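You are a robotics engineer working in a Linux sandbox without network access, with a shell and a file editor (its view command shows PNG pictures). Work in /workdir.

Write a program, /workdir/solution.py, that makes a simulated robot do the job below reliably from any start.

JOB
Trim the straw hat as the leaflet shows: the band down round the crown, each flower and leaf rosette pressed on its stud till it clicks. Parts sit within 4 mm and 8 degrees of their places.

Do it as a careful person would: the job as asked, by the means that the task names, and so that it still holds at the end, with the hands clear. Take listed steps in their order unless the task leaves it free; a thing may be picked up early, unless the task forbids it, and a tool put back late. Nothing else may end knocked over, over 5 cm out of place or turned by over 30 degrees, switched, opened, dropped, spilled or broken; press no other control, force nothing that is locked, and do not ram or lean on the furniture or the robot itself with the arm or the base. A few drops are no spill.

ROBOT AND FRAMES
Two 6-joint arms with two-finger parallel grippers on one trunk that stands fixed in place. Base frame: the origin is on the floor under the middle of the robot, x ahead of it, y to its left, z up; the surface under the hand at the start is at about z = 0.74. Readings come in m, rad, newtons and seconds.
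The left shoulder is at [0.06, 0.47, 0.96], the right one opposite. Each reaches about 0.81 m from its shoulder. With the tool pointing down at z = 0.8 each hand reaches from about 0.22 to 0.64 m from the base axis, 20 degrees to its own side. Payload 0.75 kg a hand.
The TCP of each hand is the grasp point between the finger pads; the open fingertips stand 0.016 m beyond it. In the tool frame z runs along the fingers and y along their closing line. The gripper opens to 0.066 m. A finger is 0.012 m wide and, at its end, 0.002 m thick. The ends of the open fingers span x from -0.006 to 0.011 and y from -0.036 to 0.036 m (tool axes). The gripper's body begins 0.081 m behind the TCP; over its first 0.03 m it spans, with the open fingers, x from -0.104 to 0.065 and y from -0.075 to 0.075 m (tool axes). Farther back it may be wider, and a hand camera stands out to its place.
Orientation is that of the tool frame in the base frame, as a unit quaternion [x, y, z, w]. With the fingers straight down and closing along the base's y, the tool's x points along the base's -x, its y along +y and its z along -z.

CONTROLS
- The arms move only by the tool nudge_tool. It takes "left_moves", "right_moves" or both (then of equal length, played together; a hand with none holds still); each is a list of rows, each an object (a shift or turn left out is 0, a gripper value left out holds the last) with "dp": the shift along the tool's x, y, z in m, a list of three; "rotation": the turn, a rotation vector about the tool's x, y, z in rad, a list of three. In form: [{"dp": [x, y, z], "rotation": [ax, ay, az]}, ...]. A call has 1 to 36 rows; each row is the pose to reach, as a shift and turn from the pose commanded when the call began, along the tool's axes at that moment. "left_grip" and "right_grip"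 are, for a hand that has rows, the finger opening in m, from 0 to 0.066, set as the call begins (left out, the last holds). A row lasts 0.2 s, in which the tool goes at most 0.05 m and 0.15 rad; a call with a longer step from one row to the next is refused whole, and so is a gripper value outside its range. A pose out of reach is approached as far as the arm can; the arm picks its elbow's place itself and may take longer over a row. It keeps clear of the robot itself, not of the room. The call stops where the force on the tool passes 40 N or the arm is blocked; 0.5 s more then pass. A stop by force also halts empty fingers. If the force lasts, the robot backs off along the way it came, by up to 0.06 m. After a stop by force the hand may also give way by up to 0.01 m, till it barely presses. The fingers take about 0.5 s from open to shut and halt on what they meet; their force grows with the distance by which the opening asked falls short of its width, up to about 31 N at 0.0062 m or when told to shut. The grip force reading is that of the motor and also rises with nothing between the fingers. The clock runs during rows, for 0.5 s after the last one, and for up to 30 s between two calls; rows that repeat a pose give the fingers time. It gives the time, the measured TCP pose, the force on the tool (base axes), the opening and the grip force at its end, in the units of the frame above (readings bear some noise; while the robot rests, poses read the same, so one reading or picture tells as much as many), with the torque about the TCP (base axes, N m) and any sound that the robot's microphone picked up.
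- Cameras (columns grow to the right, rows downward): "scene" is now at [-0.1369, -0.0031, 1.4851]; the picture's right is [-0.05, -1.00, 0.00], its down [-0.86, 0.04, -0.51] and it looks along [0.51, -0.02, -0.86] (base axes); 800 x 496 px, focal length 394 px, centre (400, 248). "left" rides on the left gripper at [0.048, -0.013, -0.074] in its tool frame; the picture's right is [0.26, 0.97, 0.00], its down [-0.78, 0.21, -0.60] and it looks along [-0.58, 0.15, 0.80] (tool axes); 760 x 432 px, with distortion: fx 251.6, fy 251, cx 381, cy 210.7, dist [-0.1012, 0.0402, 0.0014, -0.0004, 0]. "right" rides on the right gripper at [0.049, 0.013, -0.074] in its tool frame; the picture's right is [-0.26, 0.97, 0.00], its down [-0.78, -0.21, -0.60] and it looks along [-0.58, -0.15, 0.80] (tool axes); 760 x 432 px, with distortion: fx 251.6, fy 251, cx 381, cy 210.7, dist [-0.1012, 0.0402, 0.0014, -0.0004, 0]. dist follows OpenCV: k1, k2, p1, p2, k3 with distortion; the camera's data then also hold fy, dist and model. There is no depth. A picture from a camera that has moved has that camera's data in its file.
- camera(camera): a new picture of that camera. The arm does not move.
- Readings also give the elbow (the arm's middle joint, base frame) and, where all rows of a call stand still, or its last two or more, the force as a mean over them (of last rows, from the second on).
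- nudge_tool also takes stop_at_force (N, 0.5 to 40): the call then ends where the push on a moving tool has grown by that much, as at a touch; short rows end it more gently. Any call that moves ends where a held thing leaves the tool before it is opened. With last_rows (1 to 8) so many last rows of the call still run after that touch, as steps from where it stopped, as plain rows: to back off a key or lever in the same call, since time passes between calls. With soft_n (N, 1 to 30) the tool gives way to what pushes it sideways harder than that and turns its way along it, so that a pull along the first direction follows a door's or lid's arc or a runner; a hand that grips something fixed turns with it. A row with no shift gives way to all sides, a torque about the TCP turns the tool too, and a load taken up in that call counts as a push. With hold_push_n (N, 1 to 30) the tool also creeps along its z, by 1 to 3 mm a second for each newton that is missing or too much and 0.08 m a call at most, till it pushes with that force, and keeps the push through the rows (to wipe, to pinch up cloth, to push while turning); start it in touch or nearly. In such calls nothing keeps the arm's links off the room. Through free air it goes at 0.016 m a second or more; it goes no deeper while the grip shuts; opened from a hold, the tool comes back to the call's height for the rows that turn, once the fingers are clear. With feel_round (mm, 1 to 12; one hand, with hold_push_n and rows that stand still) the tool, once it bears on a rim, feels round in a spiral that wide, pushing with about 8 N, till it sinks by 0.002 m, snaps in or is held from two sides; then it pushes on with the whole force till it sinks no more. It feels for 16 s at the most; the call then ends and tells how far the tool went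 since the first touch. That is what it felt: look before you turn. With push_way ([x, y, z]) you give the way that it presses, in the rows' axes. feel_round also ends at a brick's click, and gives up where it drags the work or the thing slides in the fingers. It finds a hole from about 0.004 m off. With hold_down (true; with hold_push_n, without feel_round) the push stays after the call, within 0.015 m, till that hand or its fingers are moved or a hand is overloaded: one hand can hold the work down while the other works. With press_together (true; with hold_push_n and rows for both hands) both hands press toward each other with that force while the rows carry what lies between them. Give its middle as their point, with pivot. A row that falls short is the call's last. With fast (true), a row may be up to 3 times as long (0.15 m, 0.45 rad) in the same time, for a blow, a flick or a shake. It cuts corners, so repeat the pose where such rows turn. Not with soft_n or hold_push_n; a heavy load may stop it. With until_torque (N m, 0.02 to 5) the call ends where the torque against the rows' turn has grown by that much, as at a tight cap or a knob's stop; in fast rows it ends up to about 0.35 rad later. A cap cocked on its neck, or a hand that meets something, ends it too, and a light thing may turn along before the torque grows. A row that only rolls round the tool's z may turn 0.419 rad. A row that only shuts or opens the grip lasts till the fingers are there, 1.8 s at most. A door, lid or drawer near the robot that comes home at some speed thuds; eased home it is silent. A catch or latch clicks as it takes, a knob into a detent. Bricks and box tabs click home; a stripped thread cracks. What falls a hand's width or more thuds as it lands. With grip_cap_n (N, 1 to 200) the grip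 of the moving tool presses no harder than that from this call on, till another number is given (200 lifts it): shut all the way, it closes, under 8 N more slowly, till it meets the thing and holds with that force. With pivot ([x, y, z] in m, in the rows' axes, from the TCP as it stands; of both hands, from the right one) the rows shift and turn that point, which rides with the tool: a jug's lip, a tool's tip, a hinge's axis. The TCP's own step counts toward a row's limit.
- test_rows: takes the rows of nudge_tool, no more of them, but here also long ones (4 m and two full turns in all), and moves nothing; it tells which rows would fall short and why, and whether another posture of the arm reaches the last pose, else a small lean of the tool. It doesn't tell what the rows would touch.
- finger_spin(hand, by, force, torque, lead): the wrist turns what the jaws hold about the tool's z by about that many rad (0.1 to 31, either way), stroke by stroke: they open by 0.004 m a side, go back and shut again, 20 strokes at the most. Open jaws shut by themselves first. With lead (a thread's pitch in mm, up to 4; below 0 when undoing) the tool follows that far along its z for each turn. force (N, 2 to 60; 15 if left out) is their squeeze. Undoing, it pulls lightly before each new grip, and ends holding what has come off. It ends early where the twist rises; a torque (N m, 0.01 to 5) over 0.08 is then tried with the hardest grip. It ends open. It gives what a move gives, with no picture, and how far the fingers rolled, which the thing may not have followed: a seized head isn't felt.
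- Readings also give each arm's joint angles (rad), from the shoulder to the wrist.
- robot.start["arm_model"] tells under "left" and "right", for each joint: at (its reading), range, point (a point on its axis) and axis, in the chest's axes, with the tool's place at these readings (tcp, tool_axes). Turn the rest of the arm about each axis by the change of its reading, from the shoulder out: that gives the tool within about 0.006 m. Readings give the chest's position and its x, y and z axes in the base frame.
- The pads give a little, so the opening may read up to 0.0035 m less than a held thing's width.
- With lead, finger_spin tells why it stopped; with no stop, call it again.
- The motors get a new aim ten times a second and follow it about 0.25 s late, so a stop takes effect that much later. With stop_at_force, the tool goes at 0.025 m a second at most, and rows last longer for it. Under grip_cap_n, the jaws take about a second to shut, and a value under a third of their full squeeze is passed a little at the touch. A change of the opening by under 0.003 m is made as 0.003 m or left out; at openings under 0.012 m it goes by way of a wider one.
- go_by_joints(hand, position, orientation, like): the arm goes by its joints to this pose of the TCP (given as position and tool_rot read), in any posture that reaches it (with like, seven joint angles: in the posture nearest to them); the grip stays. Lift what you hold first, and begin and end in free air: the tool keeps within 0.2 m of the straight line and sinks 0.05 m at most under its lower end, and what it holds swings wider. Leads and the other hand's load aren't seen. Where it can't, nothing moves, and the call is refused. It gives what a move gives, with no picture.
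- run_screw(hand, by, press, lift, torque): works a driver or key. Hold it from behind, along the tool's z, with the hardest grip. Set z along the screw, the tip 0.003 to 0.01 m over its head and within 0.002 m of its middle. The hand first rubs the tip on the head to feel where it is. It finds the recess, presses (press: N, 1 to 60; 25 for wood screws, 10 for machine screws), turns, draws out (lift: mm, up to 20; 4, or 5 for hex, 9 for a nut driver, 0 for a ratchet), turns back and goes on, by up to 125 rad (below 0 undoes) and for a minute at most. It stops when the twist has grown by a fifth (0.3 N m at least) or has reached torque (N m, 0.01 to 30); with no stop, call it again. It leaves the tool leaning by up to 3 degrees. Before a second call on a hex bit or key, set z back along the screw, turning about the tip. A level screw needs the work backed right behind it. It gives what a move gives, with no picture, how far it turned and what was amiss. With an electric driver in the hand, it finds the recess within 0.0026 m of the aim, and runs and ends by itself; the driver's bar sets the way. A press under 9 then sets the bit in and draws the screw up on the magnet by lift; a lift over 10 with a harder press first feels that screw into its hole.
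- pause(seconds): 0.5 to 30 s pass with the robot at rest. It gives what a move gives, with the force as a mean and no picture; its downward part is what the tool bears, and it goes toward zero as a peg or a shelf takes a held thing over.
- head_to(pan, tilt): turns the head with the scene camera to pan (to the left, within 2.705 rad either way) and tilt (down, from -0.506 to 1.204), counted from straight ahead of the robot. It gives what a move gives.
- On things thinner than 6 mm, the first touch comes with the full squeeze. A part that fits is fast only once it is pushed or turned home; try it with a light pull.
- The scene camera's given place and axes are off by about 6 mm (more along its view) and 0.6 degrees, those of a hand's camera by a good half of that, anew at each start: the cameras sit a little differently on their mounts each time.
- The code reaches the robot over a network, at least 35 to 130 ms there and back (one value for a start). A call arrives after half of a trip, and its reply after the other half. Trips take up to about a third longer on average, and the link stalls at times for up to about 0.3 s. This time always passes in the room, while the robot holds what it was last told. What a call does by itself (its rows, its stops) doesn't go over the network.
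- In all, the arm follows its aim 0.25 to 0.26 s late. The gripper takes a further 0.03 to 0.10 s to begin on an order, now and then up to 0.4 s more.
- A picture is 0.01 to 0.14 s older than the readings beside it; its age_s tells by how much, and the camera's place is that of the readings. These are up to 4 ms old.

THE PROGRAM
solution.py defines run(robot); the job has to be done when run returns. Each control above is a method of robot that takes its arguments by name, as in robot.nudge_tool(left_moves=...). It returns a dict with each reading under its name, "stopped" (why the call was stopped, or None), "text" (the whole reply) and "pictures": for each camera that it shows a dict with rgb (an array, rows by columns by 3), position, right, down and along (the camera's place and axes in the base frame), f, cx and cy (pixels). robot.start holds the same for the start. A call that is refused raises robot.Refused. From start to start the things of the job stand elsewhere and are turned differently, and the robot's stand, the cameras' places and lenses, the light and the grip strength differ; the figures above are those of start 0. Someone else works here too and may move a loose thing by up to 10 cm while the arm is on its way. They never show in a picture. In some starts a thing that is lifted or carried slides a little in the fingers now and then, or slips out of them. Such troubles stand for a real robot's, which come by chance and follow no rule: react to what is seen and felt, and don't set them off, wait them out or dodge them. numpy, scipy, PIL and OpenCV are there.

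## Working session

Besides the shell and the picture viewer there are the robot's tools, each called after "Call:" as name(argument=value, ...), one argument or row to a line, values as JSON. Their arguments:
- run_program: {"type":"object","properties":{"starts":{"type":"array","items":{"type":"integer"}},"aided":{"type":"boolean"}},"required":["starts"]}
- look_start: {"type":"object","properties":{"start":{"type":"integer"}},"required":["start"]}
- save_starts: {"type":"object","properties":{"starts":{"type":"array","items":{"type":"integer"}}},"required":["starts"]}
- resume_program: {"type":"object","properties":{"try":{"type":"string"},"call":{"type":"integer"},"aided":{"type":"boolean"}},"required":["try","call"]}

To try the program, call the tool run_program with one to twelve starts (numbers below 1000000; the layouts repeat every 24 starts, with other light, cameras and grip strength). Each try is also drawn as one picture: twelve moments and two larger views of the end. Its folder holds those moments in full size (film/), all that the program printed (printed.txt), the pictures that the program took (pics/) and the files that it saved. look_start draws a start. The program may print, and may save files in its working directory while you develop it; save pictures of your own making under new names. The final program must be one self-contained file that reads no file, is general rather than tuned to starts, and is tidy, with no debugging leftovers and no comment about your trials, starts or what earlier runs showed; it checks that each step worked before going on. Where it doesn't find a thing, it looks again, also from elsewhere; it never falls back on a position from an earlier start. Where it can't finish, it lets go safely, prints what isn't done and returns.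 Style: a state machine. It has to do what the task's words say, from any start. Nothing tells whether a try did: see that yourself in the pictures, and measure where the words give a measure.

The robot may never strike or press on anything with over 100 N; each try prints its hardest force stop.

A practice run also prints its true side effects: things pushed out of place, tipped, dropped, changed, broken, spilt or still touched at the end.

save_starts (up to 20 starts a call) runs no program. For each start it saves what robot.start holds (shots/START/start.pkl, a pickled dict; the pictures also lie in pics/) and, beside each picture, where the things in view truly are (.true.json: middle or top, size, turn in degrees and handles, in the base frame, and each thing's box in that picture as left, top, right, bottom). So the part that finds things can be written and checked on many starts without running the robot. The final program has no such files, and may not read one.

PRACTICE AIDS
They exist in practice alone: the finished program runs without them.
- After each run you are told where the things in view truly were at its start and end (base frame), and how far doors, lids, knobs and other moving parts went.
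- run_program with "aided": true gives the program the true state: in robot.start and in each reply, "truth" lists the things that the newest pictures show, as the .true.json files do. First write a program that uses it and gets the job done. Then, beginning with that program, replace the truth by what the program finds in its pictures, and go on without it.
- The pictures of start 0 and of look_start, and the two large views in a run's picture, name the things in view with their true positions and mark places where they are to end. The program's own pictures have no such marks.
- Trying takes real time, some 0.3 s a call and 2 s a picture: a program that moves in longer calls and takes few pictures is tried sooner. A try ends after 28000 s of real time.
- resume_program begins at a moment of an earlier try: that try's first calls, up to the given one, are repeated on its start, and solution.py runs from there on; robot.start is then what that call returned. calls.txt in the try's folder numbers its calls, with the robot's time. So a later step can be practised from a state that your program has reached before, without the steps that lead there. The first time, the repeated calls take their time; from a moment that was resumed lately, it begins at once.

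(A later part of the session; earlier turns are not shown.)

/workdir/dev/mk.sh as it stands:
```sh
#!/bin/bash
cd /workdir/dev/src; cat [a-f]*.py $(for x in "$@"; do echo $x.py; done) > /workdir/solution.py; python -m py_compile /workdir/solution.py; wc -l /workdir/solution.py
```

```bash
cd /workdir; cat dev/src/b2_things.py; cat dev/src/x_debug.py dev/src/x9.py; cat dev/load.py dev/ed.py dev/top.py
```

```text
# ---------------------------------------------------------------- the things on the table

Flower = namedtuple("Flower", "kind spot doubt")
Lie = namedtuple("Lie", "score middle tilt toward")   # middle: that of the flower's widest part


def petal_masks(view):
    """For each kind of flower but the red rose, which the pink one stands for, the pixels of its colour."""
    red, blue = view.tints()
    pale = (blue < -0.055) & (blue > -0.36) & (np.abs(red - 0.06) < 0.08)
    masks = {PINK: (red > 0.35) & (blue > -0.2), LEAF: (red < -0.15) & (blue < -0.25),
             BLUE: blue - red > 0.33, WHITE: pale}
    return {kind: cv2.morphologyEx(cv2.morphologyEx(mask.astype(np.uint8), cv2.MORPH_OPEN, np.ones((3, 3))),
                                   cv2.MORPH_CLOSE, np.ones((5, 5))) for kind, mask in masks.items()}


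def find_flowers(view, hat):
    """The flowers that a view shows whole, each with the spot that it stands on."""
    flowers, blue = [], view.tints()[1]
    for kind, mask in petal_masks(view).items():
        for contour in cv2.findContours(mask, cv2.RETR_EXTERNAL, cv2.CHAIN_APPROX_NONE)[0]:
            if len(contour) < 40 or view.shows(contour[:, 0]).mean() < 0.9:
                continue
            hull = cv2.convexHull(contour)
            inside = cv2.fillConvexPoly(np.zeros_like(mask), hull, 1) > 0
            colour = view.rgb[inside & (mask > 0)].mean(0)
            if mask[inside].mean() < 0.45 or (kind is WHITE and blue[inside].min() > -0.4):
                continue
            flower = measure_flower(view, hat, RED if colour[0] > 2.7 * colour[1] else kind, hull[:, 0])
            if flower is not None:
                flowers.append(flower)
    return flowers


def measure_flower(view, hat, kind, outline):
    """The flower that has this outline in a view; None if its size or shape is wrong."""
    rays = view.local_rays(outline) @ view.axes.T
    sight = unit(rays.mean(0))
    side = unit(np.cross(view.axes[:, 1], sight))
    frame = np.c_[side, np.cross(sight, side)]
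    shape = cv2.moments((1000 * rays @ frame / (rays @ sight)[:, None]).astype(np.float32))
    if shape["m00"] < 100 or sight[2] > -0.4:
        return None
    sight = unit(sight + frame @ [shape["m10"], shape["m01"]] / shape["m00"] / 1000)
    for floor, radius in ((CROWN_HEIGHT, CROWN_RADIUS - 0.01), (BRIM_HEIGHT, BRIM_RADIUS), (0.0, np.inf)):
        distance = (TABLE + floor + kind.middle - view.place[2]) / sight[2]
        spot = above(view.place + distance * sight, floor)
        if apart(spot, hat) < radius:
            break
    spread = np.linalg.eigvalsh([[shape["mu20"], shape["mu11"]], [shape["mu11"], shape["mu02"]]])
    narrow, wide = 4 * np.sqrt(np.abs(spread) / shape["m00"]) / 1000 * distance / kind.width
    if narrow < 0.5 or not 0.72 < wide < 1.3 or (floor == BRIM_HEIGHT and apart(spot, hat) < 0.1):
        return None
    return Flower(kind, spot, distance / -sight[2])


def flower_rings(kind):
    """Points round the foot (two rings) and the head of an upright flower, counted from its widest part."""
    profile = [(FOOT_RADIUS, 0.0), (FOOT_RADIUS, 0.008), (0.36 * kind.width, 0.0115),
               (0.47 * kind.width, WIDEST), (0.25 * kind.width, kind.height)]
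    return np.array([[radius * heading(angle) + (height - WIDEST) * UP for angle in np.arange(16) * np.pi / 8]
                     for radius, height in profile])


def tilted(tilt, toward):
    """The turn that tips an upright thing over toward a direction."""
    return expm(tilt * heading(toward + np.pi / 2))


def flower_evidence(view, kind, middle):
    """For a window round a point: its corner, and how much each pixel speaks for a head and for a foot."""
    pixel = view.project(middle)
    half = 0.045 * view.focal[0] / ((middle - view.place) @ view.axes[:, 2])
    (left, top), (right, bottom) = np.maximum(pixel - half, 0).astype(int), (pixel + half).astype(int)
    window = np.s_[top:bottom, left:right]
    red, blue = (tint[window] for tint in view.tints(0.8))
    foot = (red > -0.28) & (red < -0.1) & (blue < -0.3)
    head = petal_masks(view)[PINK if kind is RED else kind][window].copy()
    for contour in cv2.findContours(head, cv2.RETR_EXTERNAL, cv2.CHAIN_APPROX_SIMPLE)[0]:
        cv2.fillPoly(head, [cv2.convexHull(contour) if kind is WHITE else contour], 1)
    foot = cv2.morphologyEx(foot.astype(np.uint8), cv2.MORPH_OPEN, np.ones((3, 3))) > 0
    weight = ~view.picture["fingers"][window] / half ** 2
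    return ((left, top), weight * np.where(foot, -0.5, 2.0 * head - 1.0),
            weight * np.where(foot, 2.5, np.where(head > 0, -0.3, -1.0)))


def fit_flower(views, kind, spot):
    """The ways in which a flower may rest near a spot, the likeliest first."""
    rings = flower_rings(kind)
    views = [view for view in views if view.contains(view.project(spot + WIDEST * UP), 10)]
    evidence = [flower_evidence(view, kind, spot + WIDEST * UP) for view in views]

    def lie(values, tilt):
        turn = tilted(tilt, values[2])
        return spot + np.r_[0.02 * values[:2], -(rings @ turn[2]).min()], turn

    def misfit(values, tilt):
        middle, turn = lie(values, tilt)
        total = 0.0
        for view, (corner, head, foot) in zip(views, evidence):
            pixels = np.round(16 * (view.project(middle + rings @ turn.T) - corner)).astype(np.int32)
            parts = [(pixels[:2], 2), (pixels[1:], 1)]
            canvas = np.zeros(head.shape, np.uint8)
            for part, label in parts[::1 if (view.place - middle) @ turn[:, 2] > -0.012 else -1]:
                cv2.fillConvexPoly(canvas, cv2.convexHull(part.reshape(-1, 2)), label, shift=4)
            total += head[canvas == 1].sum() + foot[canvas == 2].sum()
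        return -total / max(len(views), 1)

    lies = []
    for tilt, toward in [(0.0, 0.0), (np.pi, 0.0)] + [(SIDE_TILT, n * np.pi / 3) for n in range(6)]:
        start = np.array([0.0, 0.0, toward])
        fit = minimize(misfit, start, args=(tilt,), method="Nelder-Mead",
                       options={"initial_simplex": start + 0.3 * np.eye(4, 3), "xatol": 0.02, "fatol": 1.0})
        lies.append(Lie(-fit.fun, lie(fit.x, tilt)[0], tilt, fit.x[2]))
    return sorted(lies, key=lambda lie: -lie.score)


def band_wall(poses):
    """Sections through the wall of bands in these poses (middle, tilt about x and y)."""
    wall = np.array([radius * heading(angle) + height * UP for angle in np.arange(48) * np.pi / 24
                     for radius in (BAND_RADIUS - 0.001, BAND_RADIUS + 0.001)
                     for height in (-BAND_HEIGHT / 2, BAND_HEIGHT / 2)])
    turns = expm(np.c_[poses[:, 3:], np.zeros(len(poses))])
    return (poses[:, None, :3] + wall @ turns.transpose(0, 2, 1)).reshape(len(poses), 48, 4, 3)


def band_colours(view):
    """How blue each pixel is, from 0 to 1, and the logarithm of its red."""
    red, blue = view.tints(0.8)
    return np.clip((blue - red - 0.04) / 0.1, 0, 1), np.log(cv2.GaussianBlur(view.rgb[..., 0], (0, 0), 0.8) + 10)


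def band_edges(view, hat, walls):
    """The corners of these sections as pixels, each with the way across its rim and away from
    the wall, the wall's width in pixels, and whether it shows as an edge of the band."""
    pixels = view.project(walls)
    across = unit(np.roll(pixels, 1, 1) - np.roll(pixels, -1, 1))[..., ::-1] * [1, -1]
    beyond = np.sum(pixels * across, -1, keepdims=True) - across @ pixels.swapaxes(2, 3)
    sign = np.sign(beyond.sum(-1, keepdims=True))
    across, beyond = across * sign, beyond * sign
    shown = (beyond.min(-1) > -0.01) & view.shows(pixels, 8) & ~behind_crown(view, hat, walls - 0.004 * UP)
    return pixels, across, beyond.max(-1), shown


def band_match(view, colours, hat, walls, reach):
    """For each band: how many of its edge points part dark blue from something lighter, and how many show.

    The two sides are compared at reach pixels from the edge.
    """
    blue, light = colours
    pixels, across, width, shown = band_edges(view, hat, walls)
    outer = pixels[shown] + reach * across[shown]
    inner = pixels[shown] - np.minimum(reach, width[shown] / 2)[:, None] * across[shown]
    match = np.zeros(shown.shape)
    match[shown] = (np.tanh(np.maximum(sample(light, outer) - sample(light, inner), 0) / 0.3)
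                    * (0.3 + 0.7 * sample(blue, inner)))
    return np.array([match.sum((1, 2)), shown.sum((1, 2))])


def refine_band(views, colours, hat, pose, doubt):
    """Draws the band's pose onto the steepest edges near its rims."""
    def misfit(change):
        walls = band_wall((pose + change * doubt)[None])
        return np.concatenate([np.sum((view.project(walls[chosen]) - found) * across, 1)
                               for view, chosen, found, across in edges] + [0.5 * change])

    change = np.zeros(5)
    for reach in (8, 5, 3):
        offsets, edges = np.arange(-reach, reach + 0.01, 0.5), []
        for view, (_, light) in zip(views, colours):
            pixels, across, _, chosen = band_edges(view, hat, band_wall((pose + change * doubt)[None]))
            pixels, across = pixels[chosen], across[chosen]
            found, rise = edge_offsets(sample(light, pixels[:, None] + across[:, None] * offsets[:, None]), offsets, 4)
            chosen[chosen] = good = rise > 0.1
            edges.append((view, chosen, (pixels + across * found[:, None])[good], across[good]))
        change = least_squares(misfit, change, loss="cauchy", f_scale=reach / 3, max_nfev=10).x
    return pose + change * doubt


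def fit_band(views, hat, pose, doubt):
    """Fits the band's pose (middle, tilt about x and y) to its edges in the views.

    Gives the share of its outline that was found, and the pose, which is None if that is too little.
    """
    colours = [band_colours(view) for view in views]

    def match(poses, reach):
        walls = band_wall(poses)
        found, shown = sum(band_match(view, colour, hat, walls, reach) for view, colour in zip(views, colours))
        sunk = np.maximum(TABLE - 0.003 - walls[..., 2].min((1, 2)), 0)
        return found - 20 * sunk * shown, shown

    mean, spread = np.zeros(5), np.eye(5)
    chance = np.random.default_rng(0)
    for reach in np.geomspace(8, 2, 10):
        changes = chance.multivariate_normal(mean, spread, 200)
        found, shown = match(pose + changes * doubt, reach)
        best = changes[np.argsort(found - 0.1 * shown - 0.1 * np.sum(changes ** 2, 1))[-20:]]
        mean, spread = best.mean(0), 0.4 * spread + 0.6 * (best - mean).T @ (best - mean) / len(best)
    pose = refine_band(views, colours, hat, pose + mean * doubt, doubt)
    found, shown = match(pose[None], 2)
    share = found[0] / max(shown[0], 25)
    return share, pose if share > 0.3 else None


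def find_band(views, hat):
    """Looks on the crown, then all over the table for the band. Gives its pose, or None."""
    def best_fit(middles):
        fits = [fit_band(sorted(views, key=lambda view: np.linalg.norm(view.place - middle))[:6], hat,
                         np.r_[middle, 0, 0], [0.01, 0.01, 0.01, 0.12, 0.12]) for middle in middles]
        return [(share, pose) for share, pose in fits if pose is not None]

    fits = best_fit([above(hat, 0.06), above(hat, BAND_HOME)])
    if not any(share > 0.5 for share, _ in fits):
        ring = 6 * disc(BAND_RADIUS + 0.006) - 6 * disc(BAND_RADIUS - 0.006) - disc(BAND_RADIUS + 0.03)
        marks = [view.marks(band_colours(view)[0] > 0.5) for view in views]
        middles = [peak(cv2.filter2D(np.maximum(table_plan(views, marks, height), 0), -1, ring), height)
                   for height in (0.016, 0.04, 0.08)]
        fits += best_fit([middle for middle in middles if middle[0] > STAND_EDGE + 0.03 and middle[1] < 0.5])
    return max(fits, key=lambda fit: fit[0], default=(0, None))[1]


def band_point(pose, outward, height):
    """The point of the band's wall that lies this way from its middle and this far above it."""
    return pose[:3] + expm(np.r_[pose[3:], 0.0]) @ (BAND_RADIUS * heading(outward) + height * UP)


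def find_leaflet(views, hat):
    """Finds the leaflet behind the hat by its long lower edge: (x, y, direction of its back) or None."""
    edges = []
    for view in views:
        light = np.log(cv2.GaussianBlur(view.rgb.mean(2), (0, 0), 0.8) + 10)
        level = view.plan(above(PLAN_MIDDLE, 0.0), PLAN_HALF, PLAN_STEP, np.where(view.picture["fingers"], 0, light))
        level[level < 4.0] = np.nan
        edges.append(np.clip(np.roll(level, -2, 1) - np.roll(level, 2, 1), -0.25, 0.25))
    edge = np.nansum(edges, 0) / (np.isfinite(edges).sum(0) + 0.5)
    x = PLAN_MIDDLE[0] - PLAN_HALF + PLAN_STEP * np.arange(edge.shape[1])
    best, leaflet = 0.05, None
    for turn in np.radians(np.arange(-15, 15.1, 1.5)):
        line = np.zeros((101, 101), np.float32)
        end = np.round(LEAFLET_WIDTH / 2 / PLAN_STEP * heading(turn + np.pi / 2)[:2]).astype(int)
        cv2.line(line, (50 - end).tolist(), (50 + end).tolist(), 1.0)
        score = cv2.filter2D(edge, -1, line / line.sum()) * ((x > hat[0] + 0.1) & (x < 0.8))
        if score.max() > best:
            best, leaflet = score.max(), np.r_[peak(score, 0.0)[:2], turn]
    return leaflet


import pickle, time, traceback, zlib
np.set_printoptions(precision=1, suppress=True, linewidth=220)
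LOG = []; TRUTH = {}; OUT = open('out.txt', 'w'); JOB = []
NAMES = {'red hat rose': RED, 'pink hat rose': PINK, 'white blossom': WHITE, 'blue anemone': BLUE, 'leaf rosette': LEAF}
def say(*a): _print(*a, file=OUT, flush=True)
_print = print
def print(*a): say('!!!!', *a); _print(*a)
class Proxy:
    def __init__(s, r): s.r = r; s.start = r.start; s.Refused = r.Refused; s.t = 0; s.calls = 0; s.truth = r.start.get('truth') or []; s.note(s.truth)
    def note(s, T):
        for t in T:
            if t['name'] in ('straw hat', 'blue hat band') or (t['name'] == 'leaflet' and abs(t['centre'][1]) < 0.4): TRUTH[t['name']] = t
    def __getattr__(s, n):
        def call(**k):
            s.calls += 1; rep = getattr(s.r, n)(**k); s.t = rep.get('t', s.t)
            if n == 'camera': s.truth = rep.get('truth') or []; s.note(s.truth)
            else:
                extra = [l for l in rep['text'].split('\n') if l and not l.startswith(('t:', 'left_', 'right_', 'chest', 'head', 'stops so far', 'heard: snap', 'left joints', 'right joints'))]
                if extra or rep['stopped']: say('      ..', s.calls, n, rep['stopped'], [e[:150] for e in extra], np.array(rep['left_force']), np.array(rep['right_force']))
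            return rep
        return call
def near_truth(arm, at, kind=None):
    c = [t for t in arm.robot.truth if t['name'] in NAMES and (kind is None or NAMES[t['name']] is kind)]
    return min(c, key=lambda t: np.linalg.norm(np.array(t['centre']) - at)) if c else None
_look = Arm.look
def look(self):
    v = _look(self); p, R = self.pose()
    pic = {k: x for k, x in v.picture.items() if k not in ('arm', 'rgb', 'fingers')}
    pic['png'] = cv2.imencode('.webp', v.rgb.round().clip(0, 255).astype(np.uint8), [cv2.IMWRITE_WEBP_QUALITY, 101])[1]
    LOG.append(dict(tag=JOB[0].tag, h=self.hand, picture=pic, axes=v.axes, place=v.place, p=p, R=R, gap=self.gap, truth=self.robot.truth, mount=(self.mount.axes, self.mount.place), hat=None if JOB[0].table.hat is None else JOB[0].table.hat.copy(), foot=JOB[0].foot, call=self.robot.calls))
    return v
Arm.look = look
def wrap_state(name):
    f = getattr(Job, name)
    def g(self):
        self.tag = name
        if name != 'choose': say(f't={self.robot.t:.0f} call={self.robot.calls} pic={len(LOG)}', name, *(([self.move.arm.hand, self.move.flower.kind.name, self.move.flower.spot * 1000, 'lean', self.move.lean, 'stud', self.move.stud, 'merit %.1f' % self.move.merit]) if name == 'fetch_flower' else []))
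        r = f(self); T = self.table
        if name in ('calibrate_arms', 'survey', 'turn_hat', 'inspect'):
            h = TRUTH.get('straw hat'); say('   hat', T.hat[:2] * 1000, np.degrees(T.hat[2]).round(1) % 360, 'true', h and (h['centre'][:2], (h['yaw'] - 90) % 360))
        if name in ('calibrate_arms', 'survey'):
            l = TRUTH.get('leaflet'); b = TRUTH.get('blue hat band')
            say('   leaflet', None if T.leaflet is None else T.leaflet * [1000, 1000, 57.3], l and (l['centre'][0] - 0.0965, l['centre'][1], l['yaw'] + 90), 'band', None if self.band is None else self.band * [1e3, 1e3, 1e3, 57, 57], b and b['centre'])
            say('   flowers', len(T.flowers), *[f"{f.kind.name[:3]}{(f.spot * 1000).round().astype(int)}" for f in T.flowers])
        if name == 'check_band': b = TRUTH.get('blue hat band'); say('   band', self.band_on, None if self.band is None else self.band * [1e3, 1e3, 1e3, 57, 57], b and (b['centre'], b['tilt']))
        return r
    g.__name__ = name; setattr(Job, name, g)
for n in 'prepare calibrate_arms survey choose fetch_band lower_band check_band push_band turn_hat fetch_flower set_down seat_flower press_top inspect put_back recover finish right_flower'.split():
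    if hasattr(Job, n): wrap_state(n)
_hold = Job.check_hold
def check_hold(self, view):
    a = self.arm; r = _hold(self, view)
    if self.foot is None: say('   hold none', len(LOG) - 1, a.gap); return r
    p, R = a.pose(); t = near_truth(a, p, self.move.flower.kind)
    free = find_foot(view, a.locate(self.foot), 0.004); W = tool_axes(0, self.move.lean); n = foot_in_hand(self.move.lean)
    say('   hold', len(LOG) - 1, r, 'gap', a.gap, 'foot-nom', W @ (self.foot - n) * 1000, 'free', None if free is None else W @ (R.T @ (free - p) - n) * 1000, 'true', t and (W @ (R.T @ (np.array(t['centre']) - self.move.flower.kind.height / 2 * UP - p) - n) * 1000, t['tilt'])); return r
Job.check_hold = check_hold
_td = Arm.touch_down
def touch_down(self, point, target, depth):
    c = self.clicks; t = self.robot.t; _td(self, point, target, depth); say('   touch', (self.locate(point) - above(target, 0)) * 1000, 'push %.1f' % self.push(point), 'F', self.force, 'click' * (self.clicks - c), 'dt %.0f' % (self.robot.t - t), np.degrees(self.angles).round())
Arm.touch_down = touch_down
_press = Arm.press
def press(self, point, force):
    c = self.clicks; _press(self, point, force); say('   press h %.1f' % ((self.locate(point)[2] - TABLE) * 1000), 'push %.1f' % self.push(point), 'F', self.force, 'click' * (self.clicks - c), self.gap)
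Arm.press = press
_cal = calibrate
def calibrate(arms, sightings, hat):
    r = _cal(arms, sightings, hat)
    if len(sightings) > 9 or len(r) < len(sightings): say('   cal', len(r), len(sightings), hat[:2] * 1000)
    return r
_hb = Job.held_band
def held_band(self, views):
    r = _hb(self, views); b = TRUTH.get('blue hat band'); say('   held band', len(LOG) - 1, r * [1e3, 1e3, 1e3, 57, 57], 'hat', self.table.hat[:2] * 1000, b and (b['centre'], b['tilt'])); return r
Job.held_band = held_band
_bs = Table.best_stroke
def best_stroke(self, *a):
    r = _bs(self, *a); say('   stroke', r and (r[0].hand, r[1], r[2][-1] * [1000, 1000, 57.3])); return r
Table.best_stroke = best_stroke
def run(robot):
    job = Job(Proxy(robot)); JOB.append(job); job.tag = ''
    try: job.run()
    except Exception: say(traceback.format_exc()); raise
    finally: pickle.dump(LOG, open('log.pkl', 'wb')); say('END t=%.0f' % job.robot.t, dict((getattr(k, 'name', k), v) for k, v in job.tries.items()))


def topple(job, flower, mode):
    T = job.table; arm = job.use(job.arms[int(flower.spot[1] < 0)]); kind = flower.kind; job.tag = 'x'
    out = bearing(flower.spot - arm.chain.shoulder); lean = 0.7
    st = T.flower_stance(arm, kind, flower.spot, lean)
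    if st is None: say('no stance'); return
    arm.travel(st.place + 0.048 * UP, st.axes, grip=0.064); job.take_up(st.place, st.axes, 0.064)
    arm.move(st.place + 0.08 * UP); T.forget(flower.spot)
    say('picked', kind.name, mode, arm.gap)
    yaw = bearing(-st.axes[:, 0] if lean < 1 else st.axes[:, 2]); spot = flower.spot
    lean2, height = dict(side=(-0.7, 0.03), over=(-1.35, 0.11), drop=(0.7, 0.11))[mode]
    for y in fan(out + np.pi * (lean2 < 0), 1.0):
        R = tool_axes(y, lean2); p = above(spot, height)
        if arm.posture(p, R) is not None and arm.posture(above(p, TRAVEL_HEIGHT), R) is not None: break
    else:
        for l in (-1.2, -1.1, -1.0, -0.9):
            R = tool_axes(out + np.pi, l)
            if arm.posture(p, R) is not None and arm.posture(above(p, TRAVEL_HEIGHT), R) is not None: break
        say('lean', l)
    arm.travel(p + 0.02 * UP, R); arm.move(p, R, step=0.005); say('yaw', np.degrees(y), arm.force); arm.look()
    arm.grip(0.066, 6); arm.move(p + 0.06 * UP); arm.look()
    t = near_truth(arm, p, kind); say('result', t)
    if t is None: return
    c = np.array(t['centre']); job.tag = 'toppled'
    for d, l, h in ((0, 0.0, 0.09), (1.3, 0.3, 0.08), (-1.3, 0.3, 0.08), (0, 0.42, 0.07), (0, -0.3, 0.1), (2.2, 0.0, 0.08)):
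        R = tool_axes(out + d, l); p = above(c, h)
        if arm.posture(p, R) is not None and arm.posture(above(p, TRAVEL_HEIGHT), R) is not None and T.off_leaflet(p + gripper_points(0.066) @ R.T) > 0:
            arm.travel(p, R, grip=0.066); arm.look()
    say('pics to', len(LOG))
def experiment(self):
    T = self.table; seen = Counter()
    for flower in sorted(T.flowers, key=lambda f: f.spot[1]):
        seen[flower.kind] += 1
        mode = 'side' if seen[flower.kind] == 1 else MODE
        try: topple(self, flower, mode)
        except Trouble as e: say('trouble', e)
    self.tag = 'wide'
    for arm in self.arms: self.overview(arm)
    return self.finish
Job.choose = experiment
_run = run
def run(robot):
    global MODE
    h = [t for t in robot.start['truth'] if t['name'] == 'straw hat'][0]
    MODE = 'over' if h['centre'][0] > 0.48 else 'drop'
    _run(robot)
import sys,pickle,time,glob; sys.path.insert(0,'/workdir/dev')
from mont import mont
import os
for f in sorted(glob.glob('/workdir/dev/src/[a-f]*.py')): exec(compile(open(f).read(),f,'exec'))
np.set_printoptions(precision=2,suppress=True,linewidth=200)
NAMES={'red hat rose':RED,'pink hat rose':PINK,'white blossom':WHITE,'blue anemone':BLUE,'leaf rosette':LEAF}
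def view_of(e):
    p=dict(e['picture']); p['rgb']=(cv2.imdecode(p['png'],1) if 'png' in p else p['rgb']).astype(np.float32)
    if 'fingers' not in p: p['fingers']=finger_mask(View(p,*(e.get('mount') or (e['R'].T@e['axes'],e['R'].T@(e['place']-e['p'])))),e['gap'])
    return View(p,e['axes'],e['place'])
def hat_of(T):
    t=[t for t in T if t['name']=='straw hat'][0]; return np.r_[t['centre'][:2],np.radians(t['yaw']-90)]
def log(d):
    return pickle.load(open(sorted(glob.glob('/workdir/runs/'+d))[-1]+'/log.pkl','rb'))
def edit(name, *pairs):
    p='/workdir/dev/src/'+name; s=open(p).read()
    for old,new in zip(pairs[::2],pairs[1::2]):
        if isinstance(old,tuple):
            a=s.index(old[0]); b=s.index(old[1],a+1); s=s[:a]+new+s[b:]
        else:
            assert s.count(old)==1,(s.count(old),old); s=s.replace(old,new)
    open(p,'w').write(s)
from load import *
SETS=[]
for d,sets in (('024_start0',[(24,30),(32,38),(40,46),(48,54),(56,61),(63,69),(71,77)]),('024_start13',[(24,30),(32,38),(40,46),(48,53),(55,60),(62,67),(69,75)])):
    L=log(d)
    for a,b in sets:
        es=[e for e in L[a:b] if e['tag']=='toppled']
        t=min([t for t in es[0]['truth'] if t['name'] in NAMES],key=lambda t:apart(t['centre'],es[0]['p']))
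        c=np.array(t['centre'])+np.r_[es[0]['hat'][:2]-hat_of(L[0]['truth'])[:2],0]
        SETS.append(dict(kind=NAMES[t['name']],tilt=t['tilt'],c=c,views=[view_of(e) for e in es],hat=es[0]['hat'],name=f'{d}:{a}'))
```

```bash
cd /workdir; cat dev/src/b1_vision.py
```

```text
# ---------------------------------------------------------------- the cameras

def colour_gains(view):
    """The gains on red, green and blue that make the table grey."""
    pixels = view.project([[x, y, TABLE] for x in np.arange(0.25, 0.7, 0.01) for y in np.arange(-0.55, 0.4, 0.01)])
    columns, rows = pixels[view.contains(pixels)].astype(int).T
    colours = view.rgb[rows, columns].astype(np.float32)
    colours = colours[(colours.min(1) > 60) & (colours.max(1) < np.minimum(1.45 * colours.min(1), 250))]
    if len(colours) < 30:
        return np.ones(3, np.float32)
    return np.median(colours[:, 1:2] / colours, axis=0)


def finger_edges(gap):
    """The finger edges that the hand camera sees: (start, end, side), in the tool frame."""
    edges = []
    for side in (-1, 1):
        def corner(x, y, z):
            return np.array([x / 1000, side * (gap / 2 + y / 1000), z / 1000])
        edges += [(corner(-15.56, 3.75, -24.74), corner(-1.27, -0.17, 15.26), side),
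                  (corner(-1.27, -0.17, 15.26), corner(8.42, -0.17, 15.26), side),
                  (corner(8.42, 2.12, 15.26), corner(11.78, 8.59, -0.74), side)]
    return edges


def edge_offsets(profiles, offsets, span):
    """The sub-pixel place and the height of the steepest rise along each profile."""
    rise = profiles[:, span:] - profiles[:, :-span]
    weight = np.clip(rise - 0.6 * rise.max(1, keepdims=True), 0, None)
    middles = (offsets[span:] + offsets[:-span]) / 2
    return (weight * middles).sum(1) / (weight.sum(1) + 1e-9), rise.max(1)


def fit_camera_mount(view, gap):
    """Corrects a view in the tool frame by its empty fingers. Gives (view, share of edge found)."""
    edges = finger_edges(gap)
    points, normals, owner = [], [], []
    for index, (start, end, side) in enumerate(edges):
        shares = np.linspace(0.2, 0.8, 10) if index % 3 == 1 else np.linspace(0.08, 0.92, 24)
        line = start + (end - start) * shares[:, None]
        way = unit(view.project(line + 0.01 * (end - start)) - view.project(line))
        points.append(line)
        normals.append(side * np.c_[way[:, 1], -way[:, 0]])
        owner += [index] * len(line)
    points, normals, owner = np.vstack(points), np.vstack(normals), np.array(owner)
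    grey = cv2.GaussianBlur(view.rgb.astype(np.float32).mean(2), (0, 0), 0.6)
    table = np.median(sample(grey, view.project(np.mgrid[-0.03:0.02:9j, -0.02:0.02:9j, 0:1].reshape(3, -1).T)))
    background = np.clip((grey / table - 0.55) / 0.2, 0, 1)

    def on_silhouette(pixels, normals):
        return sample(background, pixels + 4 * normals) - sample(background, pixels - 4 * normals)

    steps = np.arange(-0.015, 0.0151, 0.0015)
    shifts = np.stack(np.meshgrid(steps, steps, steps), -1).reshape(-1, 3)
    scores = on_silhouette(view.project(points[None, ::2] - shifts[:, None]), normals[::2]).mean(1)
    change = np.r_[shifts[scores.argmax()], np.zeros(3)]

    def misfit(change, rays, lines):
        moved = view.shifted(change)
        planes = unit(np.array([np.cross(a - moved.place, b - moved.place) for a, b, _ in edges]))
        return np.r_[np.sum((rays @ moved.axes.T) * planes[lines], 1) * view.focal[0],
                     change / np.repeat([0.016, 0.013], 3)]

    for width in (7, 4, 3):
        pixels = view.shifted(change).project(points)
        offsets = np.arange(-width, width + 0.01, 0.25)
        profiles = sample(grey, pixels[:, None] + normals[:, None] * offsets[:, None])
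        found, rise = edge_offsets(profiles, offsets, 8)
        pixels += normals * found[:, None]
        good = (rise > 12) & (on_silhouette(pixels, normals) > 0.5)
        rays = view.local_rays(pixels[good])
        fit = least_squares(misfit, change, args=(rays, owner[good]), loss="cauchy", f_scale=0.5,
                            x_scale="jac")
        change = fit.x
    return view.shifted(change), np.sum(np.abs(fit.fun[:-6]) < 0.6) / len(points)


def finger_mask(mount, gap):
    """Where the fingers cover the picture of a view in the tool frame."""
    mask = np.zeros(mount.rgb.shape[:2], np.uint8)
    for side in (-1, 1):
        points = [[x, side * (gap / 2 + out), 0.017 - back] for back in np.linspace(0, 0.075, 16)
                  for x in (-0.003 - 0.38 * back, 0.010 + 0.21 * back) for out in (-0.001, 0.004 + 0.55 * back)]
        cv2.fillConvexPoly(mask, cv2.convexHull(mount.project(points).astype(np.int32)), 1)
    return mask > 0


# ---------------------------------------------------------------- the table from above

PLAN_MIDDLE, PLAN_HALF, PLAN_STEP = np.array([0.5, -0.05]), 0.55, 0.005


def table_plan(views, images, height):
    """The mean of the views' images, laid on a level; pixels of value 0 do not count."""
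    plans = np.array([view.plan(above(PLAN_MIDDLE, height), PLAN_HALF, PLAN_STEP, image)
                      for view, image in zip(views, images)])
    return plans.sum(0) / (np.abs(plans).sum(0) + 0.5)


def disc(radius):
    steps = np.arange(-32, 33) * PLAN_STEP
    return (np.hypot(*np.meshgrid(steps, steps)) < radius).astype(np.float32)


def peak(plan, height):
    row, column = np.unravel_index(plan.argmax(), plan.shape)
    return above(PLAN_MIDDLE - PLAN_HALF + PLAN_STEP * np.array([column, row]), height)


# ---------------------------------------------------------------- the hat

def spot_hat(views):
    """The rough middle of the round patch of straw colour, or None."""
    masks = [view.marks((blue < -0.3) & (np.abs(red - 0.1) < 0.2))
             for view in views for red, blue in [view.tints()]]
    round_patch = disc(BRIM_RADIUS)
    score = cv2.filter2D(table_plan(views, masks, 0.02), -1, round_patch / round_patch.sum())
    return peak(score, 0.0)[:2] if score.max() > 0.15 else None


def straw_outline(view, hat):
    """Rays (camera frame) along the hat's outline where the bare table lies behind it."""
    image = cv2.GaussianBlur(view.rgb.astype(np.float32), (0, 0), 0.6)
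    yellow = np.log((image[..., 1] + 8) / (image[..., 2] + 8))
    light = image.mean(2)
    plain = (light > 65) & (yellow < 0.25)
    if plain.sum() < 500:
        return np.zeros((0, 3))
    table = np.median(yellow[plain])
    mask = cv2.morphologyEx(((yellow > table + 0.25) & (light > 33)).astype(np.uint8),
                            cv2.MORPH_OPEN, np.ones((3, 3)))
    tint = image[..., 1] - image[..., 2] * np.exp(table)
    offsets = np.arange(-5, 5.01, 0.25)
    outline = [np.zeros((0, 2))]
    for contour in cv2.findContours(mask, cv2.RETR_EXTERNAL, cv2.CHAIN_APPROX_NONE)[0]:
        area = cv2.contourArea(contour, True)
        if abs(area) < 3000:
            continue
        line = gaussian_filter1d(contour[:, 0].astype(float), 3, axis=0, mode="wrap")
        way = unit(np.roll(line, -1, 0) - np.roll(line, 1, 0))
        outward = np.sign(area) * np.c_[way[:, 1], -way[:, 0]]
        across = line[:, None] + outward[:, None] * offsets[:, None]
        profiles = sample(tint, across)
        found, _ = edge_offsets(-profiles, offsets, 4)
        good = ((sample(light, across[:, -1]) > 55) & (np.abs(profiles[:, -1]) < 8)
                & (np.abs(found) < 3) & view.contains(line))
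        outline.append((line + outward * found[:, None])[good][::3])
    rays = view.local_rays(np.vstack(outline))
    return rays[np.abs(outline_misfit(view, rays, hat, metric=True)) < 0.13]


def outline_misfit(view, rays, hat, metric=False):
    """How far outside the hat's surface each ray passes, in pixels or in metres."""
    rays = rays @ view.axes.T
    reach = (TABLE + HAT_PROFILE[:, 1] - view.place[2]) / np.minimum(rays[:, 2:], -1e-3)
    spots = view.place[:2] + rays[:, None, :2] * reach[..., None] - hat[:2]
    outside = np.linalg.norm(spots, axis=2) - HAT_PROFILE[:, 0]
    row, nearest = np.arange(len(rays)), outside.argmin(1)
    if metric:
        return outside[row, nearest]
    radial = unit(spots[row, nearest])
    normal = unit(np.cross(np.c_[-radial[:, 1], radial[:, 0], np.zeros(len(rays))], rays))
    slant = np.abs(np.sum(normal[:, :2] * radial, 1))
    return outside[row, nearest] * slant / reach[row, nearest] * view.focal[0]


def find_stud(view, guess, search):
    """Looks for the rim of a stud's disc near a point. Gives its middle, or None."""
    step = 0.0004
    patch = view.plan(guess, search + 0.011, step)
    level = np.log(cv2.GaussianBlur(patch, (0, 0), 1.0) + 8)
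    colour = np.dstack([level[..., 1] - level[..., 2], level[..., 0] - level[..., 1], level[..., 1]])
    usable = ((patch[..., 0] > 22) & (colour[..., 0] > -0.15) & (colour[..., 1] > -0.04)
              & (view.plan(guess, search + 0.011, step, view.picture["fingers"]) < 0.5))
    usable = cv2.erode(usable.astype(np.uint8), np.ones((7, 7))) > 0
    if usable.mean() < 0.3:
        return None
    grain = np.vstack([(colour[5:] - colour[:-5])[usable[5:] & usable[:-5]],
                       (colour[:, 5:] - colour[:, :-5])[usable[:, 5:] & usable[:, :-5]]])
    typical = grain
    for _ in range(4):
        whiten = np.linalg.cholesky(np.linalg.inv(typical.T @ typical / len(typical) + 2e-5 * np.eye(3)))
        typical = grain[np.sum((grain @ whiten) ** 2, 1) < 9]
    colour, usable = (colour @ whiten).astype(np.float32), usable.astype(np.float32)

    count = int(round(search / step))
    corner = patch.shape[0] // 2 - count

    def displaced(image, offset):
        warp = np.c_[np.eye(2), corner + offset / step]
        return cv2.warpAffine(image, warp, (2 * count + 1,) * 2,
                              flags=cv2.INTER_LINEAR | cv2.WARP_INVERSE_MAP)

    sight = guess - view.place
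    pin_hides_rim = np.linalg.norm(sight[:2]) > -0.4 * sight[2]
    scores = []
    for angle in np.arange(32) * np.pi / 16:
        way = heading(angle)[:2]
        if pin_hides_rim and way @ unit(sight[:2]) > 0.85:
            continue
        jump = (displaced(colour, way * (STUD_DISC_RADIUS + 0.0007))
                - displaced(colour, way * (STUD_DISC_RADIUS - 0.0007)))
        scores.append(displaced(usable, way * STUD_DISC_RADIUS) * np.log1p(np.sum(jump ** 2, 2) / 3))
    score = cv2.GaussianBlur(np.mean(scores, 0), (0, 0), 0.7)
    row, column = np.unravel_index(score.argmax(), score.shape)
    if min(row, column) == 0 or max(row, column) == 2 * count or score.max() - np.median(score) < 1.15:
        return None
    peak = [index + 0.5 * (a - c) / (a - 2 * b + c) - count
            for index, (a, b, c) in ((column, score[row, column - 1:column + 2]),
                                     (row, score[row - 1:row + 2, column]))]
    return guess + step * np.r_[peak, 0.0]


def behind_crown(view, hat, points):
    """Whether the crown stands between the camera and these points."""
    start, way = points[..., :2] - hat[:2], view.place[:2] - points[..., :2]
    top = (TABLE + CROWN_HEIGHT - points[..., 2]) / (view.place[2] - points[..., 2])
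    nearest = np.clip(-np.sum(start * way, -1) / (np.sum(way * way, -1) + 1e-12), 0, np.maximum(top, 0))
    return (top > 0) & (np.linalg.norm(start + way * nearest[..., None], axis=-1) < CROWN_RADIUS - 0.001)


def in_sight(view, hat, point):
    """Whether a view shows the brim round this point well enough to tell a stud there."""
    around = point + 0.009 * np.array([heading(angle) for angle in np.arange(6) * np.pi / 3])
    return (np.linalg.norm(point - view.place) < 0.27 and view.shows(view.project(around)).all()
            and not behind_crown(view, hat, around).any())


def stud_near(view, hat, guess, search):
    """A stud close to a point, if one shows on the circle of studs; else None."""
    stud = find_stud(view, guess, search) if in_sight(view, hat, guess) else None
    return stud if stud is not None and abs(apart(stud, hat) - STUD_CIRCLE) < 0.003 else None


def centre_hat(views, guess):
    """The hat's middle near a guess, by its outline in well placed views; None without a fit."""
    outlines = [straw_outline(view, guess) for view in views]
    if sum(map(len, outlines)) < 40:
        return None

    def misfit(middle):
        return np.concatenate([outline_misfit(view, rays, middle) for view, rays in zip(views, outlines)])

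    middle = guess[:2]
    for scale in (10, 1.5):
        fit = least_squares(misfit, middle, loss="cauchy", f_scale=scale, x_scale=0.001)
        middle = fit.x
    return middle if np.sum(np.abs(fit.fun) < 2.5) > max(30, 0.4 * len(fit.fun)) else None


def locate_hat(views, guess):
    """The hat's middle, sought near a guess and then wherever the views show straw; or None."""
    middle = centre_hat(views, guess)
    rough = spot_hat(views) if middle is None or apart(middle, guess) > 0.012 else None
    return middle if rough is None else centre_hat(views, rough)


def hat_direction(views, middle, flowers, expected=None):
    """The direction of the middle stud, by the studs, flowers and bare places on the brim; or None.

    An expected direction settles what the views leave open.
    """
    placed = [flower for flower in flowers if abs(apart(flower.spot, middle) - STUD_CIRCLE) < 0.008]
    studs = [stud_near(view, middle, stud_point([*middle, 0.0], index), 0.017)
             for view in views for index in np.arange(0, 12, 0.5)]
    marks = [stud for stud in studs if stud is not None] * 3 + [flower.spot for flower in placed]
    if len(marks) < 5:
        return None
    phases = np.array([12 * bearing(mark[:2] - middle) for mark in marks])
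    phase = np.angle(np.sum(np.exp(1j * phases)))
    hat = np.r_[middle, (phase + np.median(wrap(phases - phase))) / 12]

    scores = np.zeros(12)
    if expected is not None:
        scores += 1.6 * (np.abs(wrap(hat[2] + np.arange(12) * STUD_STEP - expected)) < 0.18)
    for slot in range(12):
        point, indices = stud_point(hat, slot), (slot - np.arange(12) + 6) % 12 - 6
        near = [flower for flower in flowers if apart(flower.spot, point) < 0.04]
        for flower in near:
            if apart(flower.spot, point) < 0.012:
                scores += [2 * (KIND_ON.get(index) is flower.kind) for index in indices]
        if not near:
            votes = [-0.4 if stud_near(view, hat, point, 0.007) is None else 1.0
                     for view in views if in_sight(view, hat, point)]
            scores += np.clip(sum(votes), -1, 1) * np.where(np.abs(indices) <= 4, 1, -1)
    second, best = np.argsort(scores)[-2:]
    return hat[2] + best * STUD_STEP if scores[best] - scores[second] > 1.5 else None


def fit_hat(view, hat, doubt, free_studs=()):
    """Places a hand camera against the hat by its outline and its free studs.

    doubt is the expected error of the view's place and turn. Gives the corrected view and the
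    information matrix that the picture holds on it; None without a good fit.
    """
    rays = straw_outline(view, hat)
    if len(rays) < 40:
        return None
    seen = {}

    def misfit(change):
        moved = view.shifted(change)
        studs = [2 * (moved.project(stud_point(hat, index)) - pixel) for index, pixel in seen.items()]
        return np.concatenate([outline_misfit(moved, rays, hat)] + studs
                              + [0.3 * change / np.repeat(doubt, 3)])

    def solve(change, scales):
        for scale in scales:
            fit = least_squares(misfit, change, loss="cauchy", f_scale=scale, x_scale="jac", max_nfev=25)
            change = fit.x
        return fit

    fit = solve(np.zeros(6), (8, 2, 0.5))
    rays = rays[np.abs(fit.fun[:len(rays)]) < 1.0]
    if len(rays) < 40:
        return None
    moved = view.shifted(fit.x)
    turns = {}
    for index in free_studs:
        guess = stud_point(hat, index)
        stud = stud_near(moved, hat, guess, 0.01)
        if stud is not None:
            seen[index] = moved.project(stud)
            turns[index] = wrap(bearing(guess[:2] - hat[:2]) - bearing(stud[:2] - hat[:2]))
    change = fit.x
    if seen:
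        turn = sorted(turns.values())[len(turns) // 2]
        seen = {index: pixel for index, pixel in seen.items() if abs(turns[index] - turn) < 0.02}
        spin, middle = expm(turn * UP), above(hat, 0.0)
        change = np.r_[middle + spin @ (moved.place - middle) - view.place, logm(spin @ expm(change[3:]))]
    fit = solve(change, (2, 0.7))
    slope = fit.jac[:-6]
    return view.shifted(fit.x), slope.T @ slope / 0.3 ** 2


# ---------------------------------------------------------------- a flower in the fingers

def find_foot(view, guess, search):
    """Finds the middle of the underside of an upright flower's green foot by its front rim, or None."""
    image = cv2.GaussianBlur(view.rgb.astype(np.float32), (0, 0), 0.6)
    soft = cv2.GaussianBlur(image, (0, 0), 1.0) + 6
    green = np.clip(np.log(soft[..., 1] / np.maximum(0.93 * soft[..., 0], 1.15 * soft[..., 2])), -0.05, 0.2)
    sight = unit(guess - view.place)
    side = unit(np.cross(UP, sight))
    angles = bearing(-sight) + np.radians(np.arange(-84, 85, 4))
    rim = FOOT_RADIUS * np.array([heading(angle) for angle in angles])

    def outline(middle):
        pixels = view.project(middle + rim)
        way = unit(np.gradient(pixels, axis=0))
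        outward = np.c_[way[:, 1], -way[:, 0]]
        return pixels, outward * np.sign(np.sum(outward * (pixels - view.project(middle))))

    steps = np.arange(-search, search + 1e-6, 0.0005)
    shifts = (steps[:, None, None] * side + steps[None, :, None] * np.cross(sight, side)).reshape(-1, 3)
    outward = outline(guess)[1][5:-5]
    pixels = view.project(guess + shifts[:, None] + rim[5:-5])
    score = (sample(green, pixels - 2.5 * outward) - sample(green, pixels + 2.5 * outward)).mean(1)
    if score.max() < 0.09:
        return None
    middle = guess + shifts[score.argmax()]

    def misfit(middle, edges):
        pixels, outward = outline(middle)
        return np.r_[np.sum((edges - pixels) * outward, 1)[good], 30 * (middle - guess) @ sight]

    for width in (4, 3, 3):
        pixels, outward = outline(middle)
        offsets = np.arange(-width, width + 0.01, 0.25)
        across = pixels[:, None] + outward[:, None] * offsets[:, None]
        found, rise = edge_offsets(sample(image[..., 0] + image[..., 1], across), offsets, 6)
        edges = pixels + outward * found[:, None]
        beyond = sample(soft[..., 1], edges + 3 * outward) / sample(soft[..., 0], edges + 3 * outward)
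        good = ((sample(green, edges - 2.5 * outward) > 0.04) & (beyond > 0.65) & (beyond < 1.08)
                & (rise > 0.4 * np.median(rise)))
        if good.sum() < 18:
            return None
        fit = least_squares(misfit, middle, args=(edges,), loss="cauchy", f_scale=0.4, x_scale=0.001)
        middle = fit.x
    return middle if np.sum(np.abs(fit.fun) < 0.6) >= 18 else None
```

```bash
cd /workdir; dev/mk.sh x_debug; rm -rf runs/*/pics
```

```text
2037 /workdir/solution.py
```

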